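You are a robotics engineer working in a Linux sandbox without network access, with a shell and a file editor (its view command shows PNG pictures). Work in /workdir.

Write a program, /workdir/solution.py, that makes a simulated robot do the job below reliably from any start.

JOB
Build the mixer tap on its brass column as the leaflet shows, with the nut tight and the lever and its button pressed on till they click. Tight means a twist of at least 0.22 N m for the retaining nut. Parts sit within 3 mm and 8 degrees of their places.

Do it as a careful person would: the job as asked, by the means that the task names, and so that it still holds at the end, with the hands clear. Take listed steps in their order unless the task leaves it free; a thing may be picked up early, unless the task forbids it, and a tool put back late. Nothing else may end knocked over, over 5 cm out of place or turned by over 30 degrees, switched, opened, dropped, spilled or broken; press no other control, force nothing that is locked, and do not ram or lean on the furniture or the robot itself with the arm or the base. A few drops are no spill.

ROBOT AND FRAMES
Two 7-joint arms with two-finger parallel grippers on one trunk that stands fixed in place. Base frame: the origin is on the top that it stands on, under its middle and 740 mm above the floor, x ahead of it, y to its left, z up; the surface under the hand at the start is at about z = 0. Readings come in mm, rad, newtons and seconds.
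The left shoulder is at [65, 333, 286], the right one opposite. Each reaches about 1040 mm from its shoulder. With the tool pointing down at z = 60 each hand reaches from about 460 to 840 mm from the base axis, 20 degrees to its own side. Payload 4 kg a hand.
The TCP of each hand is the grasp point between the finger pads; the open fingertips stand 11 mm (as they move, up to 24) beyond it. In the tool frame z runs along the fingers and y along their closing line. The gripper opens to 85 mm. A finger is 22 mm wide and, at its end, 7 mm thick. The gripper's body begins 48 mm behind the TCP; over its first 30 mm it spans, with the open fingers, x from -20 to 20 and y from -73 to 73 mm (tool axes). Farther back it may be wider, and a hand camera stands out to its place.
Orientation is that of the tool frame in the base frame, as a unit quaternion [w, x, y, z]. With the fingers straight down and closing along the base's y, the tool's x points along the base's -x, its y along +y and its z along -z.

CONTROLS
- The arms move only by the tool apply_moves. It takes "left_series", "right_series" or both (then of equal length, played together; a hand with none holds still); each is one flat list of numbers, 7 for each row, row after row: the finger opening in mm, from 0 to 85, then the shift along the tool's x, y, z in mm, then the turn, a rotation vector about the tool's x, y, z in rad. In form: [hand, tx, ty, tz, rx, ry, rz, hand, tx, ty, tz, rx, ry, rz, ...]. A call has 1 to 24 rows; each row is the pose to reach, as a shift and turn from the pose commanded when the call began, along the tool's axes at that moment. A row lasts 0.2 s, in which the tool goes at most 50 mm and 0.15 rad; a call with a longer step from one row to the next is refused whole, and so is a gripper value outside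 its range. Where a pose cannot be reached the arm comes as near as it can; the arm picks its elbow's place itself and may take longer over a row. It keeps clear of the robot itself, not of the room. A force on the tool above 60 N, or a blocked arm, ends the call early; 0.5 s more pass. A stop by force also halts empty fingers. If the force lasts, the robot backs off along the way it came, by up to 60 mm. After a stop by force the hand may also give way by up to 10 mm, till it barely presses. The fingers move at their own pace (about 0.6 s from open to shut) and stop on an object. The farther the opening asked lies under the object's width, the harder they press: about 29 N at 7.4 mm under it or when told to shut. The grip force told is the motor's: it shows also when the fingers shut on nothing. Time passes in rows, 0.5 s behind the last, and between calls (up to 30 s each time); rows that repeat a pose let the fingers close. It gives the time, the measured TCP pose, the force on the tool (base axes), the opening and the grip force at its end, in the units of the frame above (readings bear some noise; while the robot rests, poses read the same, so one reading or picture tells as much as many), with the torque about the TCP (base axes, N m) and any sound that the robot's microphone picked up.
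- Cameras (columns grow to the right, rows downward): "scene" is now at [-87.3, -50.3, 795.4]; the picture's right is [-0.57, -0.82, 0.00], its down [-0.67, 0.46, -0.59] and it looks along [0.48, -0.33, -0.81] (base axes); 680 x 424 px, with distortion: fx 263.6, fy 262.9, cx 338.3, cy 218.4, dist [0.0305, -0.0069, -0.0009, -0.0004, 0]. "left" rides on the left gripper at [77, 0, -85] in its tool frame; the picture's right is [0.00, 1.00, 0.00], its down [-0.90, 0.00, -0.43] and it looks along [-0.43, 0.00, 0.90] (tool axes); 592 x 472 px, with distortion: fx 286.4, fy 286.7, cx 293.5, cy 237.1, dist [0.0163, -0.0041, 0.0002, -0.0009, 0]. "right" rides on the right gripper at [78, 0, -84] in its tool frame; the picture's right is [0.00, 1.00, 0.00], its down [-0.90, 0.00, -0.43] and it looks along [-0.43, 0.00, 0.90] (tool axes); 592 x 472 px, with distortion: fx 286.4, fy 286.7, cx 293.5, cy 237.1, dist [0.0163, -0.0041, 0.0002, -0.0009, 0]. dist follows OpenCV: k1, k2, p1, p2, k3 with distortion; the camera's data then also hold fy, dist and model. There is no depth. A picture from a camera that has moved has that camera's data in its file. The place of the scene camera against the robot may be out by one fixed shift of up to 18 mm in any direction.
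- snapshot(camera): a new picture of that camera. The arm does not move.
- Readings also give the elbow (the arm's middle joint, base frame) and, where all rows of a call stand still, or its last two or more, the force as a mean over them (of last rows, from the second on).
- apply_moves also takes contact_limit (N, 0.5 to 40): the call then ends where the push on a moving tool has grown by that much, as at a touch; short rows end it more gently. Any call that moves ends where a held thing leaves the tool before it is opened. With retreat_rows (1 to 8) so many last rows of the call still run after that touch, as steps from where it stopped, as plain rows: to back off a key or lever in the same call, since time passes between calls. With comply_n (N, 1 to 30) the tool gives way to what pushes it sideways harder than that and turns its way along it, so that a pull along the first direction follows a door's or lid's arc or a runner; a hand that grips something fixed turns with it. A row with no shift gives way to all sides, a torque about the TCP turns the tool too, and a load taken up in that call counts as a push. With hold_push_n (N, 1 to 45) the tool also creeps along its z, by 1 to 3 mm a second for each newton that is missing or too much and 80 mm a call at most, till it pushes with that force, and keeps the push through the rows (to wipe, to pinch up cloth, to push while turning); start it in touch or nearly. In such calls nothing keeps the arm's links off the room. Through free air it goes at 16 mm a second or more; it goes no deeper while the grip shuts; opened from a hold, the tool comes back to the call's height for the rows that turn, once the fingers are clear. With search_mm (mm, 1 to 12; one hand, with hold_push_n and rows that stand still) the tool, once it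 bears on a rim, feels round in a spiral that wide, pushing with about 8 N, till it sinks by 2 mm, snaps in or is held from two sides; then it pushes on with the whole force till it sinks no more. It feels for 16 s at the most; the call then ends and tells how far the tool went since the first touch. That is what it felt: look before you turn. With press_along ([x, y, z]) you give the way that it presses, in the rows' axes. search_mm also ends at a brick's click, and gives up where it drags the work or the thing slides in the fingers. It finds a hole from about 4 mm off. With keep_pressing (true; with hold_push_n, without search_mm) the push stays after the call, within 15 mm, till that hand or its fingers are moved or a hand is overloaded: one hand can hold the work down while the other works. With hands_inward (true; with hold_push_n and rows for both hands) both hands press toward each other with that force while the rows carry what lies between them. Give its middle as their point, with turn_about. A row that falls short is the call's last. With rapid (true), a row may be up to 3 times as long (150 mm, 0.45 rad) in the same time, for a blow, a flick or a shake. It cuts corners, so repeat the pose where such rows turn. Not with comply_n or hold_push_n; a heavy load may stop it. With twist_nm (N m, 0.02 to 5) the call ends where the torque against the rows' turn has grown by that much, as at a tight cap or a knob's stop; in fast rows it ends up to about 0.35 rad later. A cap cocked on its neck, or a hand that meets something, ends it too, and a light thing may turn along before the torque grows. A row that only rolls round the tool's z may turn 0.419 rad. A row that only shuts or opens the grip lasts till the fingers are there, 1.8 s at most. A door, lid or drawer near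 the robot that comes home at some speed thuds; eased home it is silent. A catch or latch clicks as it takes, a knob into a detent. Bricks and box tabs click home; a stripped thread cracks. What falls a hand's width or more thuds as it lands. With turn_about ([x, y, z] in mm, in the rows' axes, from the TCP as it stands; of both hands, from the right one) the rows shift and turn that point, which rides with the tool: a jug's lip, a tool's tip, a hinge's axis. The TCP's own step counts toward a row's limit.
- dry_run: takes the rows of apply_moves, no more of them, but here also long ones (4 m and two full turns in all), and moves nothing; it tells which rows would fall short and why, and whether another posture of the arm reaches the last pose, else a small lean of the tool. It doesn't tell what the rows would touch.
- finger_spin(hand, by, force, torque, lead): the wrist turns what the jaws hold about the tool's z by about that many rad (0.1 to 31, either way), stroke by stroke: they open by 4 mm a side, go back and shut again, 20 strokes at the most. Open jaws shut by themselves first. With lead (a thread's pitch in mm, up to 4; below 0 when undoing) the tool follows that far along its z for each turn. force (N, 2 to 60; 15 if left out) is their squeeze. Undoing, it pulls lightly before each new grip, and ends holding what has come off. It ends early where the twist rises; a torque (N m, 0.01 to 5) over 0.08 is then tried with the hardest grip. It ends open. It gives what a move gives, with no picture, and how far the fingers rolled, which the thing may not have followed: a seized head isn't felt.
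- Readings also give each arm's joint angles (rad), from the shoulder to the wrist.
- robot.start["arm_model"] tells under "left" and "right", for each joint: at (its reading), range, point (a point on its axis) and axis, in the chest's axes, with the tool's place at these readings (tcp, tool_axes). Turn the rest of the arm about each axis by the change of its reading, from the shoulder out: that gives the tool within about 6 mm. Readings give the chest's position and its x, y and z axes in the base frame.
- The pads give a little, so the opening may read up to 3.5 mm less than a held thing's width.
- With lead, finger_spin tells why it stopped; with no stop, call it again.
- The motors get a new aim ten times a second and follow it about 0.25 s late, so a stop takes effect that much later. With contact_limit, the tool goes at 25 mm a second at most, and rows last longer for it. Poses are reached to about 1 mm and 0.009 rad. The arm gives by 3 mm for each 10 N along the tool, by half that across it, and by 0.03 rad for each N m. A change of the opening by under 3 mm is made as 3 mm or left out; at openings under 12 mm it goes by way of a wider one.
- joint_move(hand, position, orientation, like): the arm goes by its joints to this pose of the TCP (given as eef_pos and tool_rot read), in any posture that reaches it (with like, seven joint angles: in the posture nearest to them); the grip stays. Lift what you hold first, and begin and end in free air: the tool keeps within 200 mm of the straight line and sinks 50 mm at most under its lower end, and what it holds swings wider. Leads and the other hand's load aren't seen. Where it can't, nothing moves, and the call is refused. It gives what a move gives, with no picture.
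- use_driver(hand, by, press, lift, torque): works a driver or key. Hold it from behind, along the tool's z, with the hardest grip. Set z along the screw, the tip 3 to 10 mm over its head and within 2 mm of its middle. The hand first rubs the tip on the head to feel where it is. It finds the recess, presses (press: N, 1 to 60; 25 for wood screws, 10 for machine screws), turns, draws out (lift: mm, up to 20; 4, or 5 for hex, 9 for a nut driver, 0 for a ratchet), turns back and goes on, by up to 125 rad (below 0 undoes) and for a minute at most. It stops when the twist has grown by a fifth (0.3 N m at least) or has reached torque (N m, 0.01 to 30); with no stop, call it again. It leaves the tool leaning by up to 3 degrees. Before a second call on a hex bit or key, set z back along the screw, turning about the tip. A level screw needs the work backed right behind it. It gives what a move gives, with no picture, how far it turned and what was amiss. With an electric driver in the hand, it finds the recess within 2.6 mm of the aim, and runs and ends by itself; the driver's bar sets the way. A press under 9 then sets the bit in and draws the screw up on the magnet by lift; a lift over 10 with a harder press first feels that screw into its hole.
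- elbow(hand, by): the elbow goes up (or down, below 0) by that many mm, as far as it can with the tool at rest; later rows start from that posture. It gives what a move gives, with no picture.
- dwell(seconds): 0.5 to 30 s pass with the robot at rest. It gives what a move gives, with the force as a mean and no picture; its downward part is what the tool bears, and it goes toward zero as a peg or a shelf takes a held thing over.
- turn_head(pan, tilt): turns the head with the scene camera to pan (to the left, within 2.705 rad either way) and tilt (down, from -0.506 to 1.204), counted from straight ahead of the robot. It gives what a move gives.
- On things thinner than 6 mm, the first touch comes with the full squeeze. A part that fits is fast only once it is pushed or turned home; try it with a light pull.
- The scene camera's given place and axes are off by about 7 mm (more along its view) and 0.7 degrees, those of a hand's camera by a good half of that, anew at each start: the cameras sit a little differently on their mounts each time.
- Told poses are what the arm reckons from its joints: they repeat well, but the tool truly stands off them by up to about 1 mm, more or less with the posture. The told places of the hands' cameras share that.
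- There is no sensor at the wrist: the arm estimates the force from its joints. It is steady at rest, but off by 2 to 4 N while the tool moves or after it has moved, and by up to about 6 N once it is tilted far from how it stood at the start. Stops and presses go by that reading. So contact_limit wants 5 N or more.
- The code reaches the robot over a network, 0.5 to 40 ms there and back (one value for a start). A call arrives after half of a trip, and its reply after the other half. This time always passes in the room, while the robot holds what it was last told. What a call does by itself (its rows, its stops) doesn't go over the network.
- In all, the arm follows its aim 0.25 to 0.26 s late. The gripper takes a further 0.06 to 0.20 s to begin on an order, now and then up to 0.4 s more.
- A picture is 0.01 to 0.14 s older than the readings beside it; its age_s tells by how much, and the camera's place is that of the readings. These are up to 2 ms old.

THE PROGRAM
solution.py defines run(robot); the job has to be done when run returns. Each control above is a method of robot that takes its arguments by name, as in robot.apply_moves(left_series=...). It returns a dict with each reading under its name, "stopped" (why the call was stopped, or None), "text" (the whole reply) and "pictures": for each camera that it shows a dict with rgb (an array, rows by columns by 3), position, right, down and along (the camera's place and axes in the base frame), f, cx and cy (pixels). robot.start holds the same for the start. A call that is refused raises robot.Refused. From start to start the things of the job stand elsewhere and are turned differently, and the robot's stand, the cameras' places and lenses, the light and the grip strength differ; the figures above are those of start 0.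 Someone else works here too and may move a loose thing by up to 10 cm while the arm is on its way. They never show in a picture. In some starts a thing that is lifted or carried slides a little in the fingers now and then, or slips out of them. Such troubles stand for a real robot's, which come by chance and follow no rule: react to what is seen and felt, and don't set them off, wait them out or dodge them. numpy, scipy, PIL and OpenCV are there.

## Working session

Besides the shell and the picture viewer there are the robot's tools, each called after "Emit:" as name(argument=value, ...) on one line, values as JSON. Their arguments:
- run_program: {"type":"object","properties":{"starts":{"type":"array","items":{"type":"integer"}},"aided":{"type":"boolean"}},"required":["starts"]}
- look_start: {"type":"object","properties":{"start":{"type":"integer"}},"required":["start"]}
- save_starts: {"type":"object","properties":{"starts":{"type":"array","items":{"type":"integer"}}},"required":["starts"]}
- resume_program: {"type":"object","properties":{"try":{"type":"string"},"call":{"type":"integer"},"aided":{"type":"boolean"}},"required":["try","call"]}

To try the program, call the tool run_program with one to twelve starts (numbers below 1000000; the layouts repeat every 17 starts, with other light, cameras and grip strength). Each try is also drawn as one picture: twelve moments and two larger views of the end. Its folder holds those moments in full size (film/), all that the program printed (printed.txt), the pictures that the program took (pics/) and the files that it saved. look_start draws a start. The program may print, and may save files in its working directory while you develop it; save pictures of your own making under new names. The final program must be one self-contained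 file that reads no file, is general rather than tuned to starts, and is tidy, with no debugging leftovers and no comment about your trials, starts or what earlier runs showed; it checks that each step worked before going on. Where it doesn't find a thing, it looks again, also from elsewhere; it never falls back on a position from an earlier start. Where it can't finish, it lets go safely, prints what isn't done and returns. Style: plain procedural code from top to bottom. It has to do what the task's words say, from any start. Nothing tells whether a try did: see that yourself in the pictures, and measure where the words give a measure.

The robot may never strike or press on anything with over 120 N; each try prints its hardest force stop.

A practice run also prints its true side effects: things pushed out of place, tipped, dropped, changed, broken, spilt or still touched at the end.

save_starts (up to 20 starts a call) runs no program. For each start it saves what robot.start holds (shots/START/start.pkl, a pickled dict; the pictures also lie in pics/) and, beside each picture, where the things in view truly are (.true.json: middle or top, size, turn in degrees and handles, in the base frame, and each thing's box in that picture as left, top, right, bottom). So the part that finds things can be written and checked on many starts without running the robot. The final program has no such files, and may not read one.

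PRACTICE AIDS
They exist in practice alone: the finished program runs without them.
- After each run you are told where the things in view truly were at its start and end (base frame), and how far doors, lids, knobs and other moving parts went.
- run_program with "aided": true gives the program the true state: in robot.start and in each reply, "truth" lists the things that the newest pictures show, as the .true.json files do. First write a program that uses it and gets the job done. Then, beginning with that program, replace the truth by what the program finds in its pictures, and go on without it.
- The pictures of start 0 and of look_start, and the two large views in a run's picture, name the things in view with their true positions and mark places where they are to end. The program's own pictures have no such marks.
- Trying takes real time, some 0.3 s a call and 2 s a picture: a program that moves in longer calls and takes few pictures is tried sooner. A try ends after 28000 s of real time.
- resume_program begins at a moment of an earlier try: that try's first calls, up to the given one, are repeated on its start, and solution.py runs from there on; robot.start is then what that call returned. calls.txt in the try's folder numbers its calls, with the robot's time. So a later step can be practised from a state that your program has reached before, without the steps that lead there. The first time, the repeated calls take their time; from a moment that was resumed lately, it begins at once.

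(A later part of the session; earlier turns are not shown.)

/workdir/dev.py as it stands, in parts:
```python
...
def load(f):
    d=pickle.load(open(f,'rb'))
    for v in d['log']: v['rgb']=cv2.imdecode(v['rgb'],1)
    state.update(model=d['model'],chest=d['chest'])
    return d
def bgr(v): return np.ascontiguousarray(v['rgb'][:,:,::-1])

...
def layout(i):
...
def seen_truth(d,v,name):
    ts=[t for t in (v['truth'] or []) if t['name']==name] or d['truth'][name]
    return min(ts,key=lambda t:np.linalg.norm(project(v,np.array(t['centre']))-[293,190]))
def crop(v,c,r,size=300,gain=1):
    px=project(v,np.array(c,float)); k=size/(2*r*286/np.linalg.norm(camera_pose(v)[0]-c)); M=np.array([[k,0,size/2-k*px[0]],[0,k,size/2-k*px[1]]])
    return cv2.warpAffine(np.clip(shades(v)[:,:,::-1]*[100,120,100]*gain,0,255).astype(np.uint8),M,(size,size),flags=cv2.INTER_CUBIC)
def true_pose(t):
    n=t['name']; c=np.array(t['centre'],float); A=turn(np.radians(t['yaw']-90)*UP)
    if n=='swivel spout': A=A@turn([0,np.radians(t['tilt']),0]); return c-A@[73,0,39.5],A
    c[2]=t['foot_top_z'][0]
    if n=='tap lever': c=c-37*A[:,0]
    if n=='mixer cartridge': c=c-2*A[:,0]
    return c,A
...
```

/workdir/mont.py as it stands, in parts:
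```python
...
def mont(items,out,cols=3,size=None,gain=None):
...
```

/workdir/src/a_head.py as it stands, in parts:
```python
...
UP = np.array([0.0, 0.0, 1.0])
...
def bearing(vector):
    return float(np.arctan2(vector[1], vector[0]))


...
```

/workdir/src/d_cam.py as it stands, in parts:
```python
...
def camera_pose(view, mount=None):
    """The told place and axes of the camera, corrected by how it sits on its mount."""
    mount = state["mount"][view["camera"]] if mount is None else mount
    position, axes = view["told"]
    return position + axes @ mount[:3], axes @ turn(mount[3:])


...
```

```bash
cd /workdir && cat src/t3lib.py src/t4.py dev.py show.py mont.py
```

```text
import pickle
LOG=[]; TRUTH={}
def tr():
    seen={}
    for t in state['reply'].get('truth',[]) or []: seen.setdefault(t['name'],[]).append(t)
    return seen
def shot(c,tag):
    v=look(c); v['tag']=tag; v['truth']=state['reply'].get('truth'); LOG.append(v); return v
def tip(w): return float(np.interp(w,[0,25,45,65,85],[24.1,23.9,21.7,17.6,10.8]))
def settle(hand,p,A):
    for _ in range(3):
        q,B=pose(hand)
        if np.linalg.norm(q-p)<0.35 and np.linalg.norm(rotvec(A@B.T))<0.006: break
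        follow(hand,[(p,A)]*2)
    return np.round(pose(hand)[0]-p,1)
def st(h): 
    r=state['reply']; return f"F{np.round(r[h+'_contact_force'],0)} T{np.round(r[h+'_torque'],2)} w{r[h+'_width']} g{r[h+'_grip_force']} {r.get('heard') or ''} {(r['stopped'] or '')[:25]}"
# name: width, tip height, yaws
P={'foot ring':(57,1.5),'glide ring':(56,1.5),'swivel spout':(21,17),'mixer cartridge':(9,49),'retaining nut':(51,8),'limiter ring':(33,1.5),'cover dome':(58,12),'tap lever':(42,6),'cover button':(18,8)}
def part_pose(t):
    n=t['name']; c=np.array(t['centre'],float); A=turn(np.radians(t['yaw']-90)*UP)
    if n=='swivel spout': A=A@turn([0,np.radians(t['tilt']),0]); return c-A@[73,0,39.5],A
    c[2]=t['foot_top_z'][0]
    if n=='tap lever': c=c-37*A[:,0]
    if n=='mixer cartridge': c=c-2*A[:,0]
    return c,A
def plan(n,p,A,hands):
    w,low=P[n]; best=None
    yaws={'swivel spout':[np.pi],'mixer cartridge':[0,np.pi/2,np.pi,-np.pi/2],'tap lever':[0,np.pi]}.get(n,np.arange(24)*np.pi/12)
    for h in hands:
        for y in yaws:
            for lean in (0,.1,-.1,.2,-.2,.3,-.3,.4,-.4,.5,-.5):
                R=down(y,lean); off=np.clip(15*lean,-6,6)
                tcp=UP*(low+(11-abs(off))*abs(np.sin(lean)))-R[:,0]*off-R[:,2]*tip(w)+(np.array([55,0,0]) if n=='swivel spout' else 0)
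                q=posture(h,p+A@tcp,A@R)
                if q is None or abs(q[6])>2.7: continue
                ends=[turn(state['front']*UP)] if n in('swivel spout','mixer cartridge','tap lever') else [turn(a*UP) for a in np.arange(12)*np.pi/6]
                for E in ends:
                    q2=posture(h,state['column'][h]+UP*100+E@tcp,E@R)
                    if q2 is None or abs(q2[6])>2.7: continue
                    cost=max(0,np.hypot(*(p-shoulder(h))[:2])-450)/40+10*abs(lean)+0.2*abs(q[6])+0.2*abs(q2[6])+(0 if len(ends)==1 else abs(wrap(bearing((E@R)[:,0])-np.pi)))
                    if best is None or cost<best[0]: best=(cost,h,tcp,R,E,lean)
    return best
def setup(robot):
    state.update(robot=robot,reply=robot.start,opening={'left':85.,'right':85.},mount={c:np.zeros(6) for c in ('left','right','scene')},column={})
    np.set_printoptions(precision=2,suppress=True)
    state.update(model=robot.start['arm_model'],chest=np.array(robot.start['chest position']))
    e,col,yaw=max((spot_plate(as_view(c,p)) for c,p in robot.start['pictures'].items()),key=lambda a:a[0])
    for h in ('right','left'): home(h)
    for h in ('right','left'):
        if np.hypot(*(col-shoulder(h))[:2])>620: continue
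        az=bearing(col-shoulder(h)); vs=[]
        for roll in (-2.4,-0.8,0.8,2.4):
            travel(h,[col[0],col[1],200],down(az+roll),200); call('dwell',seconds=0.5); vs.append(look(h))
        for z,lean,dx in ((135,0,0),(150,0.45,-30),(150,-0.3,-60)):
            travel(h,[col[0]+dx,col[1],z],down(0,lean),130); call('dwell',seconds=0.5); vs.append(look(h))
        sp=[spot_plate(v) for v in vs[:4]]
        c,yaw,m,met=fit_plate(vs,np.mean([s[1] for s in sp],0),sp[0][2]); state['mount'][h]=m; state['column'][h]=c; state['front']=yaw+np.pi
        print(h,c,met); home(h)
TRUE4=__TRUE__
def pick(n,k=0):
    t=TRUE4[n][k]; p,A=part_pose(t)
    cost,h,tcp,R,E,lean=plan(n,p,A,list(state['column'])); w=P[n][0]
    o='left' if h=='right' else 'right'
    if np.linalg.norm(pose(o)[0]-shoulder(o)*[1,1,0]-[300,0,330])>20: home(o)
    g,G=p+A@tcp,A@R
    travel(h,g+UP*70,G,230,min(w+16,85)); shot(h,n+' hover')
    ts=tr().get(n)
    if ts:
        t2=min(ts,key=lambda a:np.linalg.norm(np.array(a['centre'])-t['centre']))
        if np.linalg.norm(np.array(t2['centre'])-t['centre'])>5: print('moved'); TRUE4[n][k]=t2; return pick(n,k)
    move(h,g+UP*15,G); move(h,g,G,step=5); e=settle(h,g,G); shot(h,n+' open')
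    follow(h,[(g,G)]*3,0); print(n,h,'lean',lean,'err',e,st(h)); shot(h,n+' shut')
    move(h,g+UP*30,G,step=8); move(h,g+UP*(230-g[2]),G); shot(h,n+' up'); print(' up',st(h))
    return h,tcp,R,E
def put(n,held,top,floor,dx=0,push=None):
    h,tcp,R,E=held; at=lambda z:state['column'][h]+UP*z+E@tcp+[dx,0,0]; G=E@R
    travel(h,at(top+6),G,230); e=settle(h,at(top+6),G); shot(h,n+' over'); print(' over',e,st(h),[(t['centre'],t['tilt'],t['yaw']) for t in tr().get(n,[]) if t['centre'][2]>60])
    stop=move(h,at(floor),G,step=2.5,contact_limit=10); print(' down',np.round(pose(h)[0]-at(0),1),st(h)); shot(h,n+' down')
    if push:
        r=call('apply_moves',**series(h,pose(h),[pose(h)]*12,0),hold_push_n=push,press_along=list(G.T@-UP)); print(' push',np.round(pose(h)[0]-at(0),1),st(h)); print(r['text'][:300])
    return h
def leave(n,h):
    follow(h,[pose(h)]*3,min(P[n][0]+14,85)); move(h,pose(h)[0]+UP*40,step=10); move(h,pose(h)[0]*[1,1,0]+UP*230); shot(h,n+' left')
    print(' left',[(t['centre'],t['tilt'],t['yaw'],t['foot_top_z']) for t in tr().get(n,[]) if np.hypot(*(t['centre']-state['column'][h])[:2])<90])
def save():
    for v in LOG:
        v.pop('colours',None); v.pop('shades',None); v['rgb']=cv2.imencode('.png',v['rgb'])[1]
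    pickle.dump(dict(log=LOG,mount=state['mount'],column=state['column'],front=state['front'],model=state['model'],chest=state['chest']),open('data.pkl','wb'))

from numpy import array
def resume(robot):
    np.set_printoptions(precision=2,suppress=True)
    state.update(robot=robot,reply=robot.start,opening={h:float(robot.start[h+'_width']) if robot.start[h+'_width']<85 else 85. for h in HANDS},**{'mount': {'left': array([-1.17091350e+00, -2.37066725e+00, -6.07104973e+00, -5.62096031e-04,
       -5.98574287e-03,  1.78544862e-03]), 'right': array([ 2.17113393e+00, -9.59266842e-01, -5.09122820e+00,  2.04402524e-03,
       -8.93019734e-03,  1.60850073e-02]), 'scene': array([0., 0., 0., 0., 0., 0.])}, 'column': {'right': array([385.68714575, -37.16961544,   0.        ]), 'left': array([384.69588575, -35.87573514,   0.        ])}, 'front': float(3.1392809622049254), 'model': {'left': {'at': [0.52726, 0.44104, -0.17069, 1.08926, 0.07278, 1.61565, 2.46493], 'range': [[-3.05433, 3.05433], [-2.19911, 2.19911], [-3.05433, 3.05433], [0.03491, 2.53073], [-3.05433, 3.05433], [-2.04204, 2.04204], [-3.05433, 3.05433]], 'point': [[60.0, 330.0, -128.3], [62.7, 334.6, 0.0], [143.5, 295.0, 190.3], [217.1, 244.8, 381.0], [375.2, 109.2, 391.0], [457.5, 42.7, 395.9], [457.6, 42.4, 228.4]], 'axis': [[0.0, 0.0, -1.0], [0.5031, 0.8642, 0.0], [0.3689, -0.2148, 0.9043], [0.6286, 0.7744, -0.0725], [0.7777, -0.6269, 0.0459], [0.6276, 0.7785, 0.0002], [0.001, -0.0006, -1.0]], 'slides': [False, False, False, False, False, False, False], 'tcp': [457.7, 42.4, 86.4], 'tool_axes': [[-1.0, 0.0018, -0.001], [0.0018, 1.0, -0.0006], [0.001, -0.0006, -1.0]]}, 'right': {'at': [-0.78383, 0.44157, -1.58424, 1.52629, 0.44541, 1.6174, 2.36073], 'range': [[-3.05433, 3.05433], [-2.19911, 2.19911], [-3.05433, 3.05433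], [0.03491, 2.53073], [-3.05433, 3.05433], [-2.04204, 2.04204], [-3.05433, 3.05433]], 'point': [[60.0, -330.0, -128.3], [56.2, -333.8, 0.0], [115.4, -401.8, 190.2], [174.9, -461.2, 383.2], [318.8, -310.8, 395.5], [393.9, -236.2, 400.4], [394.1, -236.6, 232.9]], 'axis': [[0.0, 0.0, 1.0], [0.7059, 0.7083, 0.0], [-0.3027, 0.3017, -0.9041], [-0.6498, 0.6287, 0.4273], [-0.7101, -0.7026, -0.046], [-0.7033, 0.7109, -0.0034], [-0.002, 0.0028, 1.0]], 'slides': [False, False, False, False, False, False, False], 'tcp': [394.3, -237.0, 90.9], 'tool_axes': [[-1.0, 0.0009, -0.002], [0.0009, 1.0, -0.0028], [0.002, -0.0028, -1.0]]}}, 'chest': array([0.000e+00, 2.000e-01, 2.858e+02])})
import pickle
LOG=[]; TRUTH={}
def tr():
    seen={}
    for t in state['reply'].get('truth',[]) or []: seen.setdefault(t['name'],[]).append(t)
    return seen
def shot(c,tag):
    v=look(c); v['tag']=tag; v['truth']=state['reply'].get('truth'); LOG.append(v); return v
def tip(w): return float(np.interp(w,[0,25,45,65,85],[24.1,23.9,21.7,17.6,10.8]))
def settle(hand,p,A):
    for _ in range(3):
        q,B=pose(hand)
        if np.linalg.norm(q-p)<0.35 and np.linalg.norm(rotvec(A@B.T))<0.006: break
        follow(hand,[(p,A)]*2)
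    return np.round(pose(hand)[0]-p,1)
def st(h): 
    r=state['reply']; return f"F{np.round(r[h+'_contact_force'],0)} T{np.round(r[h+'_torque'],2)} w{r[h+'_width']} g{r[h+'_grip_force']} {r.get('heard') or ''} {(r['stopped'] or '')[:25]}"
# name: width, tip height, yaws
P={'foot ring':(57,1.5),'glide ring':(56,1.5),'swivel spout':(21,17),'mixer cartridge':(9,49),'retaining nut':(51,8),'limiter ring':(33,1.5),'cover dome':(58,12),'tap lever':(42,6),'cover button':(18,5)}
def part_pose(t):
    n=t['name']; c=np.array(t['centre'],float); A=turn(np.radians(t['yaw']-90)*UP)
    if n=='swivel spout': A=A@turn([0,np.radians(t['tilt']),0]); return c-A@[73,0,39.5],A
    c[2]=t['foot_top_z'][0]
    if n=='tap lever': c=c-37*A[:,0]
    if n=='mixer cartridge': c=c-2*A[:,0]
    return c,A
def plan(n,p,A,hands):
    w,low=P[n]; best=None
    yaws={'swivel spout':[np.pi],'mixer cartridge':[0,np.pi/2,np.pi,-np.pi/2],'tap lever':[0,np.pi]}.get(n,np.arange(24)*np.pi/12)
    for h in hands:
        for y in yaws:
            for lean in (0,.1,-.1,.2,-.2,.3,-.3,.4,-.4,.5,-.5,.6,-.6):
                R=down(y,lean); off=np.clip(15*lean,-6,6)
                tcp=UP*(low+(11-abs(off))*abs(np.sin(lean)))-R[:,0]*off-R[:,2]*tip(w)+(np.array([55,0,0]) if n=='swivel spout' else 0)
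                q=posture(h,p+A@tcp,A@R)
                if q is None or abs(q[6])>2.7: continue
                ends=[turn(state['front']*UP)] if n in('swivel spout','mixer cartridge','tap lever') else [turn(a*UP) for a in np.arange(12)*np.pi/6]
                for E in ends:
                    q2=posture(h,state['column'][h]+UP*100+E@tcp,E@R)
                    if q2 is None or abs(q2[6])>2.7: continue
                    cost=max(0,np.hypot(*(p-shoulder(h))[:2])-450)/40+10*abs(lean)+0.2*abs(q[6])+0.2*abs(q2[6])+(0 if len(ends)==1 else abs(wrap(bearing((E@R)[:,0])-np.pi)))
                    if best is None or cost<best[0]: best=(cost,h,tcp,R,E,lean)
    return best
def setup(robot):
    state.update(robot=robot,reply=robot.start,opening={'left':85.,'right':85.},mount={c:np.zeros(6) for c in ('left','right','scene')},column={})
    np.set_printoptions(precision=2,suppress=True)
    state.update(model=robot.start['arm_model'],chest=np.array(robot.start['chest position']))
    e,col,yaw=max((spot_plate(as_view(c,p)) for c,p in robot.start['pictures'].items()),key=lambda a:a[0])
    for h in ('right','left'): home(h)
    for h in ('right','left'):
        if np.hypot(*(col-shoulder(h))[:2])>620: continue
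        az=bearing(col-shoulder(h)); vs=[]
        for roll in (-2.4,-0.8,0.8,2.4):
            travel(h,[col[0],col[1],200],down(az+roll),200); call('dwell',seconds=0.5); vs.append(look(h))
        for z,lean,dx in ((135,0,0),(150,0.45,-30),(150,-0.3,-60)):
            travel(h,[col[0]+dx,col[1],z],down(0,lean),130); call('dwell',seconds=0.5); vs.append(look(h))
        sp=[spot_plate(v) for v in vs[:4]]
        c,yaw,m,met=fit_plate(vs,np.mean([s[1] for s in sp],0),sp[0][2]); state['mount'][h]=m; state['column'][h]=c; state['front']=yaw+np.pi
        print(h,c,met); home(h)
TRUE4=__TRUE__
def pick(n,k=0):
    t=TRUE4[n][k]; p,A=part_pose(t)
    cost,h,tcp,R,E,lean=plan(n,p,A,list(state['column'])); w=P[n][0]
    o='left' if h=='right' else 'right'
    if np.linalg.norm(pose(o)[0]-shoulder(o)*[1,1,0]-[300,0,330])>20: home(o)
    g,G=p+A@tcp,A@R
    travel(h,g+UP*70,G,230,min(w+16,85)); shot(h,n+' hover')
    ts=tr().get(n)
    if ts:
        t2=min(ts,key=lambda a:np.linalg.norm(np.array(a['centre'])-t['centre']))
        if np.linalg.norm(np.array(t2['centre'])-t['centre'])>5: print('moved'); TRUE4[n][k]=t2; return pick(n,k)
    move(h,g+UP*15,G); move(h,g,G,step=5); e=settle(h,g,G); shot(h,n+' open')
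    follow(h,[(g,G)]*3,0); print(n,h,'lean',lean,'err',e,st(h)); shot(h,n+' shut')
    move(h,g+UP*30,G,step=8); move(h,g+UP*(230-g[2]),G); shot(h,n+' up'); print(' up',st(h))
    return h,tcp,R,E
def put(n,held,top,floor,dx=0,push=None):
    h,tcp,R,E=held; at=lambda z:state['column'][h]+UP*z+E@tcp+[dx,0,0]; G=E@R
    travel(h,at(top+6),G,230); e=settle(h,at(top+6),G); shot(h,n+' over'); print(' over',e,st(h),[(t['centre'],t['tilt'],t['yaw']) for t in tr().get(n,[]) if t['centre'][2]>60])
    stop=move(h,at(floor),G,step=2.5,contact_limit=10); print(' down',np.round(pose(h)[0]-at(0),1),st(h)); shot(h,n+' down')
    if push:
        r=call('apply_moves',**series(h,pose(h),[pose(h)]*12,0),hold_push_n=push,press_along=list(G.T@-UP)); print(' push',np.round(pose(h)[0]-at(0),1),st(h)); print(r['text'][:300])
    return h
def leave(n,h):
    follow(h,[pose(h)]*3,min(P[n][0]+14,85)); move(h,pose(h)[0]+UP*40,step=10); move(h,pose(h)[0]*[1,1,0]+UP*230); shot(h,n+' left')
    print(' left',[(t['centre'],t['tilt'],t['yaw'],t['foot_top_z']) for t in tr().get(n,[]) if np.hypot(*(t['centre']-state['column'][h])[:2])<90])
def save():
    for v in LOG:
        v.pop('colours',None); v.pop('shades',None); v['rgb']=cv2.imencode('.png',v['rgb'])[1]
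    pickle.dump(dict(log=LOG,mount=state['mount'],column=state['column'],front=state['front'],model=state['model'],chest=state['chest']),open('data.pkl','wb'))

from numpy import array
def resume(robot):
    np.set_printoptions(precision=2,suppress=True)
    state.update(robot=robot,reply=robot.start,opening={h:float(robot.start[h+'_width']) if robot.start[h+'_width']<85 else 85. for h in HANDS},**{'mount': {'left': array([-1.17091350e+00, -2.37066725e+00, -6.07104973e+00, -5.62096031e-04,
       -5.98574287e-03,  1.78544862e-03]), 'right': array([ 2.17113393e+00, -9.59266842e-01, -5.09122820e+00,  2.04402524e-03,
       -8.93019734e-03,  1.60850073e-02]), 'scene': array([0., 0., 0., 0., 0., 0.])}, 'column': {'right': array([385.68714575, -37.16961544,   0.        ]), 'left': array([384.69588575, -35.87573514,   0.        ])}, 'front': float(3.1392809622049254), 'model': {'left': {'at': [0.52726, 0.44104, -0.17069, 1.08926, 0.07278, 1.61565, 2.46493], 'range': [[-3.05433, 3.05433], [-2.19911, 2.19911], [-3.05433, 3.05433], [0.03491, 2.53073], [-3.05433, 3.05433], [-2.04204, 2.04204], [-3.05433, 3.05433]], 'point': [[60.0, 330.0, -128.3], [62.7, 334.6, 0.0], [143.5, 295.0, 190.3], [217.1, 244.8, 381.0], [375.2, 109.2, 391.0], [457.5, 42.7, 395.9], [457.6, 42.4, 228.4]], 'axis': [[0.0, 0.0, -1.0], [0.5031, 0.8642, 0.0], [0.3689, -0.2148, 0.9043], [0.6286, 0.7744, -0.0725], [0.7777, -0.6269, 0.0459], [0.6276, 0.7785, 0.0002], [0.001, -0.0006, -1.0]], 'slides': [False, False, False, False, False, False, False], 'tcp': [457.7, 42.4, 86.4], 'tool_axes': [[-1.0, 0.0018, -0.001], [0.0018, 1.0, -0.0006], [0.001, -0.0006, -1.0]]}, 'right': {'at': [-0.78383, 0.44157, -1.58424, 1.52629, 0.44541, 1.6174, 2.36073], 'range': [[-3.05433, 3.05433], [-2.19911, 2.19911], [-3.05433, 3.05433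], [0.03491, 2.53073], [-3.05433, 3.05433], [-2.04204, 2.04204], [-3.05433, 3.05433]], 'point': [[60.0, -330.0, -128.3], [56.2, -333.8, 0.0], [115.4, -401.8, 190.2], [174.9, -461.2, 383.2], [318.8, -310.8, 395.5], [393.9, -236.2, 400.4], [394.1, -236.6, 232.9]], 'axis': [[0.0, 0.0, 1.0], [0.7059, 0.7083, 0.0], [-0.3027, 0.3017, -0.9041], [-0.6498, 0.6287, 0.4273], [-0.7101, -0.7026, -0.046], [-0.7033, 0.7109, -0.0034], [-0.002, 0.0028, 1.0]], 'slides': [False, False, False, False, False, False, False], 'tcp': [394.3, -237.0, 90.9], 'tool_axes': [[-1.0, 0.0009, -0.002], [0.0009, 1.0, -0.0028], [0.002, -0.0028, -1.0]]}}, 'chest': array([0.000e+00, 2.000e-01, 2.858e+02])})

def press(h,n,top,fs):
    G=down(np.pi); c=state['column'][h]
    move(h,c+UP*(top+24+25),G,opening=0); move(h,c+UP*(top+24+4),G,step=5)
    move(h,c+UP*(top+24-10),G,step=2,contact_limit=6); p=pose(h)[0]; print('touch',p[2]-24.1,st(h))
    for f in fs:
        r=call('apply_moves',**series(h,pose(h),[pose(h)]*8,0),hold_push_n=f); print(f,np.round(pose(h)[0]-p,1),st(h),r[h+'_mean force'])
    move(h,pose(h)[0]+UP*10,step=5); move(h,c+UP*(top+24-10),G,step=2,contact_limit=6); print('touch',pose(h)[0][2]-24.1,st(h))
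    move(h,pose(h)[0]+UP*10,step=5); leave(n,h)
def run(robot):
    resume(robot); h='right'; n='tap lever'
    try:
        n='cover button'; del state['column']['left']; h=put(n,pick(n),166,150); leave(n,h)
        press(h,n,180,(8,12,16,20,25,30))
    finally: save()
import pickle,json,glob,time,sys
for f in sorted(glob.glob('/workdir/src/[a-s]_*.py')): exec(compile(open(f).read(),f,'exec'))
from mont import mont
np.set_printoptions(precision=2,suppress=True,linewidth=200)
def fresh():
    state.update(mount={c:np.zeros(6) for c in ('left','right','scene')})
fresh()
def load(f):
    d=pickle.load(open(f,'rb'))
    for v in d['log']: v['rgb']=cv2.imdecode(v['rgb'],1)
    state.update(model=d['model'],chest=d['chest'])
    return d
def bgr(v): return np.ascontiguousarray(v['rgb'][:,:,::-1])

RUNS=sorted(glob.glob('/workdir/runs/00[89]_*/data.pkl'),key=lambda f:int(f.split('start')[1].split('/')[0]))
def draw(v,pts,size=400,margin=20,extra=None,box=None):
    px=project(v,pts); 
    if box is None:
        c=(px.max(0)+px.min(0))/2; r=(px.max(0)-px.min(0)).max()/2+margin
    else: c,r=box
    k=size/(2*r); M=np.array([[k,0,size/2-k*c[0]],[0,k,size/2-k*c[1]]])
    im=cv2.warpAffine(np.clip(shades(v)[:,:,::-1]*[100,120,100],0,255).astype(np.uint8),M,(size,size),flags=cv2.INTER_CUBIC)
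    for p in px@M[:,:2].T+M[:,2]: cv2.circle(im,(int(p[0]*8),int(p[1]*8)),8,(255,0,255),-1,cv2.LINE_AA,3)
    if extra is not None:
        for p in extra@M[:,:2].T+M[:,2]: cv2.circle(im,(int(p[0]*8),int(p[1]*8)),8,(0,255,255),-1,cv2.LINE_AA,3)
    return im
from scipy.optimize import least_squares
def geofit(views,outline,placed,guess,reaches,prior):
    """outline(x,eye)->(rows,visible); everything may depend on x"""
    x=np.array(guess,float); guess=x.copy(); prior=np.array(prior,float)
    for reach in reaches:
        E=[]
        for v in views:
            p,A,m=placed(x,v); eye=A.T@(camera_pose(v,m)[0]-p)
            rows,vis=outline(x,eye); vis=vis&in_sight(v,p+rows[:,:3]@A.T)
            if not vis.any(): continue
            r=rows[vis]; px=project(v,p+r[:,:3]@A.T,m); n=left_of(px,project(v,p+(r[:,:3]+0.1*r[:,3:6])@A.T,m))
            o,s=find_edges(v,px,n,r[:,6:],reach); E.append((v,eye,vis,px+n*o[:,None],n,np.clip((s-0.04)/0.12,0,1)))
        def res(x):
            out=[]
            for v,eye,vis,f,n,w in E:
                p,A,m=placed(x,v); r=outline(x,eye)[0][vis]
                out.append(w*np.sum((project(v,p+r[:,:3]@A.T,m)-f)*n,1))
            return np.concatenate(out+[(x-guess)/prior*0.3])
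        s=least_squares(res,x,loss='cauchy',f_scale=max(0.4,reach/4),x_scale=prior,max_nfev=12); x=s.x
    r=s.fun[:-len(x)]
    return x,float(np.median(np.abs(r))),E

import os
CAL=pickle.load(open('/workdir/cal.pkl','rb'))
_cache={}
def layout(i):
    if i not in _cache: _cache[i]=load(RUNS[i])
    d=_cache[i]; fresh(); state.pop('bench',None); state.update(model=d['model'],chest=d['chest'])
    state['column']={}
    for h,(c,yaw,m) in CAL[i].items(): state['mount'][h]=m; state['column'][h]=c; state['front']=turn((yaw+np.pi)*UP); state['plate']=c
    state.update(built=[],top=98,held=None,parked={h:True for h in HANDS},leaflet=leaflet_block(state['plate']+[65,0,0],0,260))
    for v in d['log']: 
        if v['tag'] in('cal','survey'): colours(v)
    return d
def seen_truth(d,v,name):
    ts=[t for t in (v['truth'] or []) if t['name']==name] or d['truth'][name]
    return min(ts,key=lambda t:np.linalg.norm(project(v,np.array(t['centre']))-[293,190]))
def crop(v,c,r,size=300,gain=1):
    px=project(v,np.array(c,float)); k=size/(2*r*286/np.linalg.norm(camera_pose(v)[0]-c)); M=np.array([[k,0,size/2-k*px[0]],[0,k,size/2-k*px[1]]])
    return cv2.warpAffine(np.clip(shades(v)[:,:,::-1]*[100,120,100]*gain,0,255).astype(np.uint8),M,(size,size),flags=cv2.INTER_CUBIC)
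def true_pose(t):
    n=t['name']; c=np.array(t['centre'],float); A=turn(np.radians(t['yaw']-90)*UP)
    if n=='swivel spout': A=A@turn([0,np.radians(t['tilt']),0]); return c-A@[73,0,39.5],A
    c[2]=t['foot_top_z'][0]
    if n=='tap lever': c=c-37*A[:,0]
    if n=='mixer cartridge': c=c-2*A[:,0]
    return c,A
NAMES={'foot ring': 'foot ring', 'glide ring': 'glide ring', 'swivel spout': 'spout', 'mixer cartridge': 'cartridge', 'retaining nut': 'nut', 'limiter ring': 'limiter ring', 'cover dome': 'dome', 'tap lever': 'lever', 'cover button': 'button'}

def dbg(*a): print(*a)
def trace(*a): pass
exec(open('dev.py').read())
# usage: show.py run cols size [substring ...]
d=load(glob.glob(f'runs/{sys.argv[1]}*/data.pkl')[0]); ims=[]
for i,v in enumerate(d['log']):
    if len(sys.argv)>4 and not any((s.isdigit() and int(s)==i) or (not s.isdigit() and s in v['tag']) for s in sys.argv[4:]): continue
    im=bgr(v); cv2.putText(im,f"{i} {v['tag']}",(5,22),0,0.8,(0,255,255),2); ims.append(im)
mont(ims,'v/a.png',int(sys.argv[2]),int(sys.argv[3]))
import sys, cv2, numpy as np
def mont(items,out,cols=3,size=None,gain=None):
    ims=[]
    for it in items:
        if isinstance(it,np.ndarray): im=it; lab=None
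        else:
            parts=it.split(':'); im=cv2.imread(parts[0]); lab=parts[0].split('/')[-1]
            if len(parts)>1:
                x,y,w,h=map(int,parts[1].split(',')); im=im[y:y+h,x:x+w]
        if size: im=cv2.resize(im,(size,int(round(size*im.shape[0]/im.shape[1]))),interpolation=cv2.INTER_CUBIC)
        if gain: im=np.clip(im.astype(float)*gain,0,255).astype(np.uint8)
        im=np.ascontiguousarray(im)
        if lab: cv2.putText(im,lab,(3,12),0,0.45,(0,255,255),1)
        ims.append(im)
    H=max(i.shape[0] for i in ims); W=max(i.shape[1] for i in ims)
    rows=(len(ims)+cols-1)//cols
    M=np.zeros((rows*H,cols*W,3),np.uint8)
    for k,i in enumerate(ims): M[k//cols*H:k//cols*H+i.shape[0],k%cols*W:k%cols*W+i.shape[1]]=i
    cv2.imwrite(out,M)
if __name__=='__main__':
    out,cols,size=sys.argv[1],int(sys.argv[2]),int(sys.argv[3])
    mont(sys.argv[4:],out,cols,size or None)
```

View /workdir/v/map0.png

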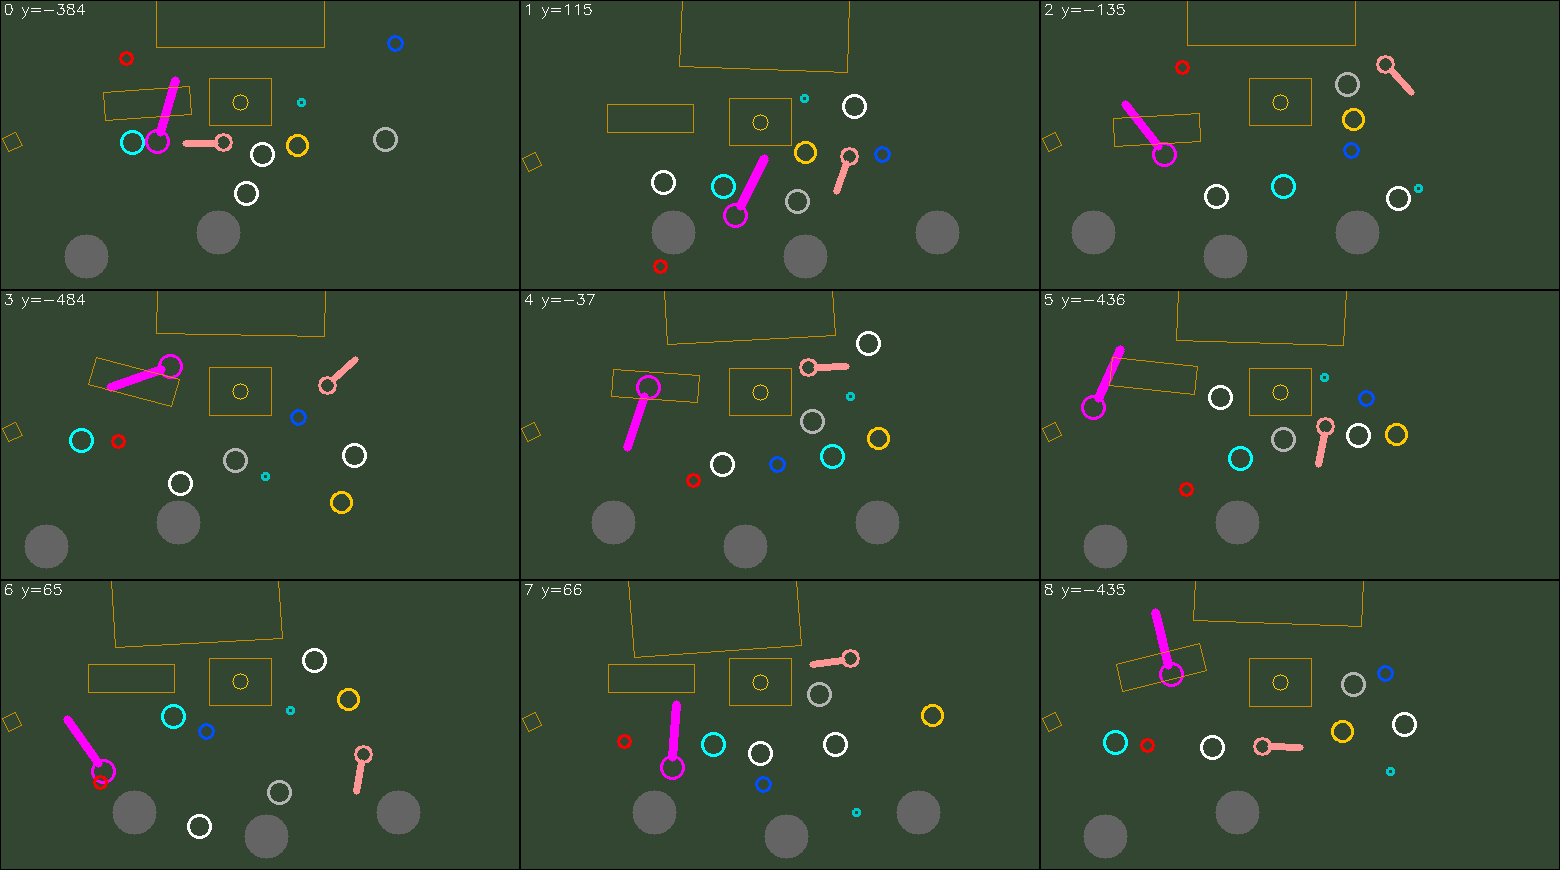

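View /workdir/start0/pics/000_scene.png

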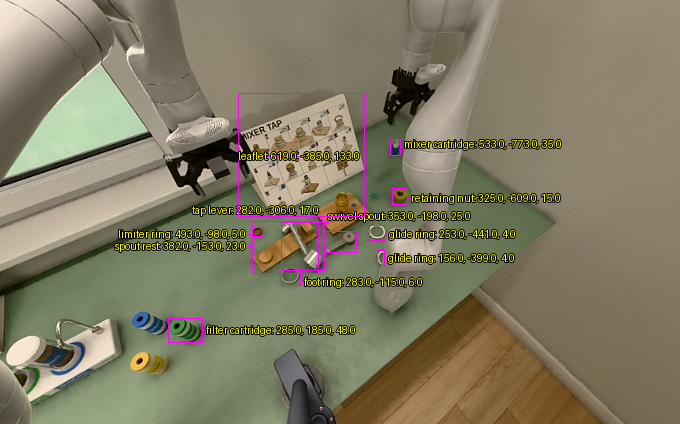

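View /workdir/v/map1.png

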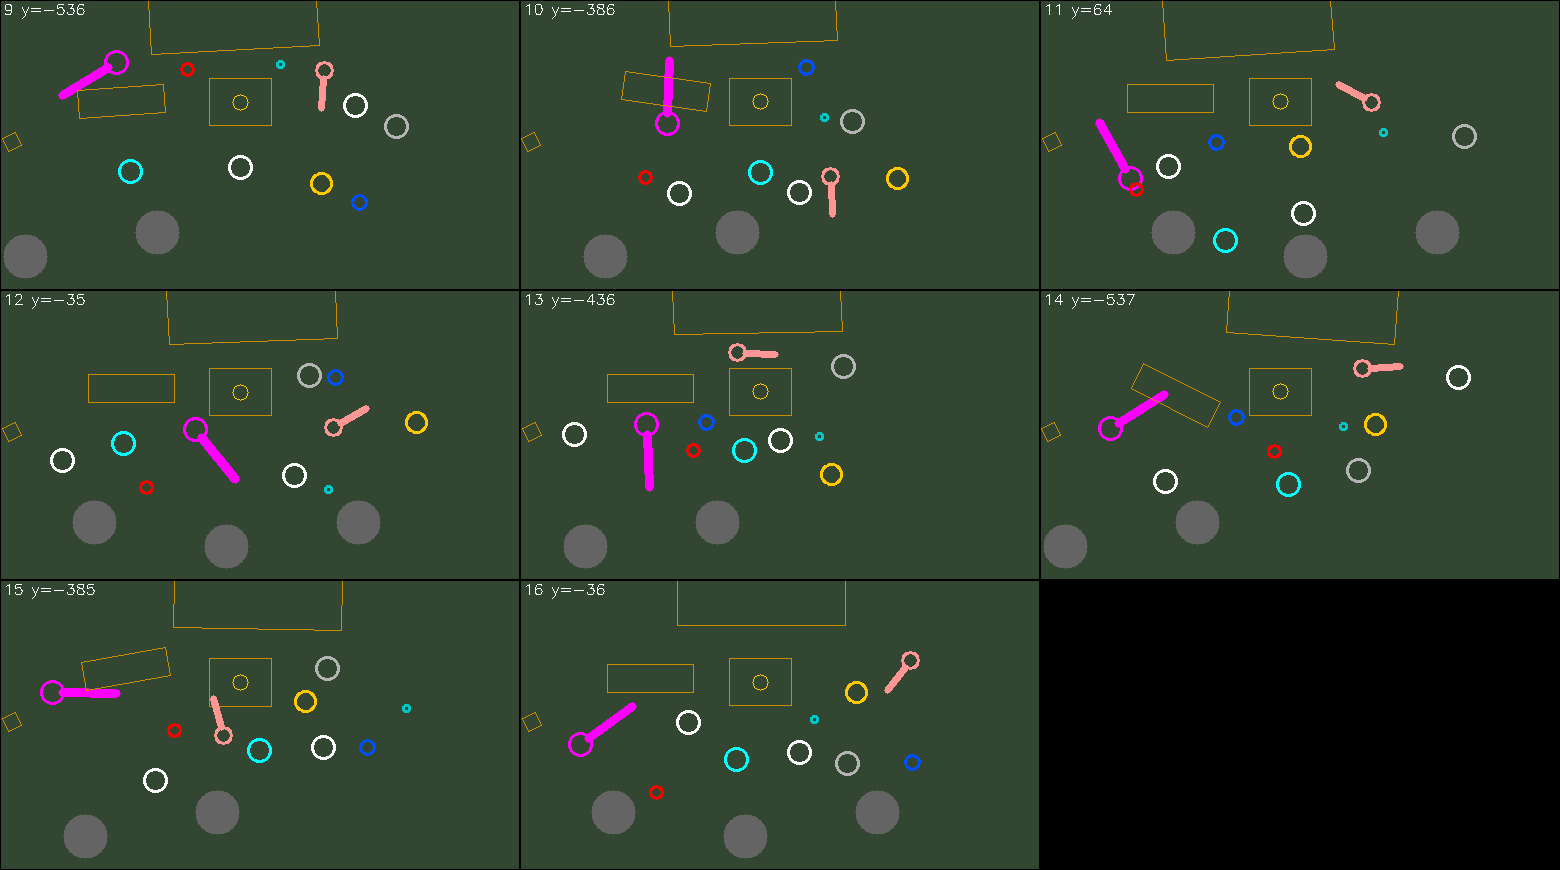

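```bash
cd /workdir && ls runs && for r in 010 011 013 014 015 016 017 018 019 020; do python3 - <<P
import pickle,glob
for f in glob.glob('runs/${r}*/data.pkl'):
    d=pickle.load(open(f,'rb')); print(f,[v['tag'] for v in d['log'] if 'over' in v['tag'] and 'hover' not in v['tag']], len(d['log']))
P
done; cat t_ring.py t_sight.py
```

```text
002_start4
003_start4
004_start4
006_start4
007_start0
007_start1
008_start17
008_start18
008_start19
008_start20
008_start21
008_start22
008_start23
008_start24
009_start25
009_start26
009_start27
009_start28
009_start29
009_start30
009_start31
009_start32
009_start33
010_start4
011_start12
012_start12
013_start12
014_start12
015_start12
016_start12
017_start12
018_start12
019_start12
020_start12
runs/010_start4/data.pkl ['foot ring over', 'glide ring over', 'swivel spout over', 'glide ring over', 'mixer cartridge over'] 35
runs/011_start12/data.pkl [] 25
runs/013_start12/data.pkl ['foot ring over', 'glide ring over', 'swivel spout over'] 21
runs/014_start12/data.pkl ['glide ring over', 'mixer cartridge over', 'retaining nut over'] 20
runs/015_start12/data.pkl [] 7
runs/017_start12/data.pkl ['limiter ring over', 'cover dome open', 'cover dome shut', 'cover dome up', 'cover dome over', 'cover dome down', 'cover dome left', 'tap lever over'] 26
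runs/018_start12/data.pkl [] 2
runs/019_start12/data.pkl ['cover button open', 'cover button shut', 'cover button up'] 4
runs/020_start12/data.pkl ['cover button open', 'cover button shut', 'cover button up', 'cover button over', 'cover button down', 'cover button left', 'cover button left'] 8
exec(open('dev.py').read())
for name in ('foot ring','glide ring'):
    G=[]
    for i in range(17):
        d=layout(i)
        vs=[v for v in d['log'] if v['tag']==name]
        for k in range(0,len(vs)-1,2):
            views=vs[k:k+2]
            p,A=true_pose(seen_truth(d,views[1],name))
            if np.linalg.norm(p-true_pose(seen_truth(d,views[0],name))[0])>3: continue
            x,met=fit(views,lambda e:np.vstack([circle(22.6,9.3,DARKER),circle(28,9.3,LIGHTER)]),lambda x,v:(x,np.eye(3),None),p,(6,3,2))
            v=views[1]; e=camera_pose(v)[0]-x; a=bearing(e)+np.linspace(-0.7,0.7,15); H=np.array([heading(t) for t in a])
            C=colours(v); top=9.3+x[2]; b=x*[1,1,0]
            inner=np.median(sample(C,project(v,b-H*22.6+UP*(top-4))),0); outer=np.median(sample(C,project(v,b+H*28.2+UP*(top-5))),0)
            t=sample(C,project(views[0],x+circle(25.3,9.3)[:,:3]))[:,0]; t=sample(colours(views[0]),project(views[0],x+circle(25.3,9.3)[:,:3]))[:,0]
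            G.append([top,inner[1],outer[1],inner[1]+inner[2],t.std(),np.degrees(np.arctan2(np.hypot(*e[:2]),e[2]))])
    G=np.array(G); print(name); 
    for j in range(5): print('  ',np.sort(G[:,j]).round(2))
exec(open('dev.py').read())
for i in range(17):
    d=layout(i); t0=time.time()
    views=[v for v in d['log'] if v['tag'] in('survey','cal') and v['camera'] in CAL[i]]
    L=find_leaflet(views); state['leaflet']=L; t=d['truth']['leaflet'][0]
    foot=L[0]-L[1]@[40,0,150]; tf=np.array(t['centre'])*[1,1,0]-96.5*heading(np.radians(t['yaw']+90))
    out=f"{i} leaf {(foot-tf)[:2].round()} {np.degrees(bearing(L[1][:,0]))-t['yaw']-90:.0f} {time.time()-t0:.1f}s "
    sv=[v for v in views if v['tag']=='survey']
    for name,n in NAMES.items():
        S=sorted([s for v in sv for s in sightings(n,v,*bench_area())],key=lambda s:-s[0])
        alltrue=[t for v in sv for t in v['truth'] if t['name']==name]+d['truth'][name]
        hit=lambda s:min(np.hypot(*(s[1]-true_pose(t)[0])[:2]) for t in alltrue)<(12 if i or n!='spout' else 45)
        T=[s[0] for s in S if hit(s)]; F=[s[0] for s in S if not hit(s)]
        out+=f"{n[:4]} {max(T,default=0):.2f}/{max(F,default=0):.2f} "
    print(out,f"{time.time()-t0:.0f}s")
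```

```bash
cd /workdir && python3 - <<'P'
exec(open('dev.py').read())
ims=[]
for r in ('013','014','017','020'):
    d=load(glob.glob(f'runs/{r}*/data.pkl')[0])
    for v in d['log']:
        if v['tag'].endswith(' over'):
            im=bgr(v)[120:472,100:492].copy(); cv2.putText(im,v['tag'],(5,22),0,0.7,(0,255,255),2); ims.append(im)
mont(ims,'v/a.png',4,392)
P
```

```text
(no output)
```

View /workdir/v/a.png

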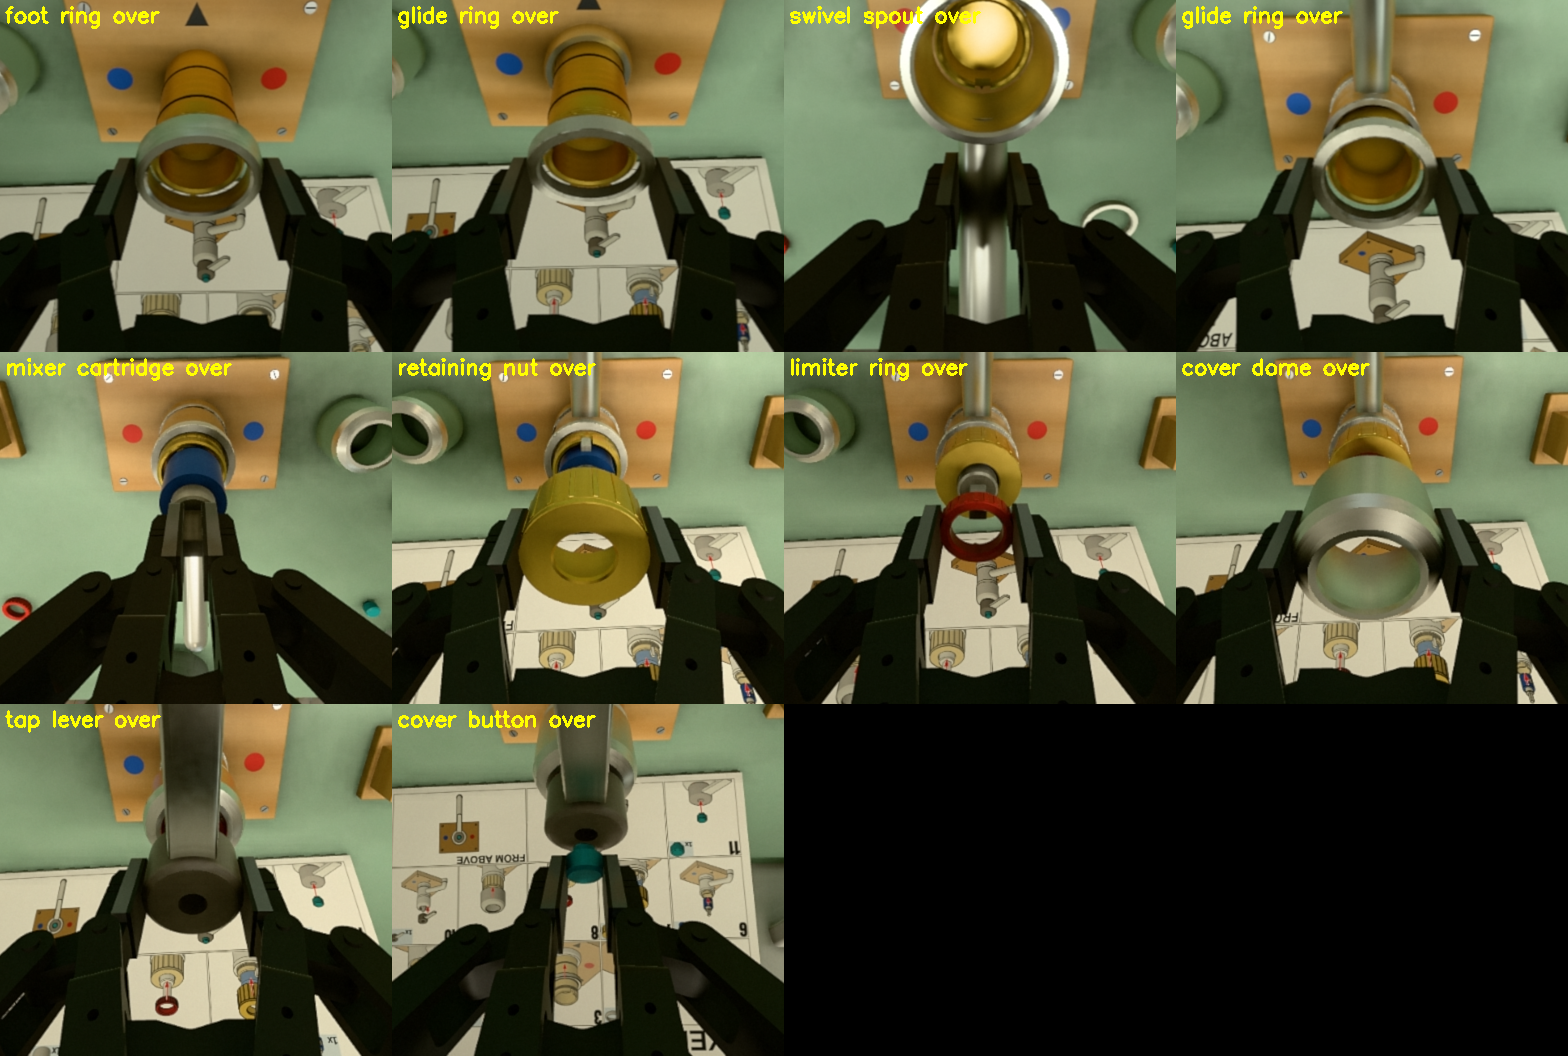

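```bash
cd /workdir
python3 - <<'P'
exec(open('dev.py').read())
ims=[]
for i in range(0,17,1):
    d=layout(i)
    vs=[v for v in d['log'] if v['tag']=='mixer cartridge']
    for v in vs[:2]:
        p,A=true_pose(seen_truth(d,v,'mixer cartridge'))
        im=crop(v,p+UP*30,45,170); e=A.T@(camera_pose(v)[0]-p)
        cv2.putText(im,f"{i} {np.degrees(bearing(e)):.0f} {np.hypot(*e[:2]):.0f} {e[2]:.0f}",(2,12),0,0.45,(0,255,255),1); ims.append(im)
mont(ims,'v/a.png',9,170)
P
```

```text
(no output)
```

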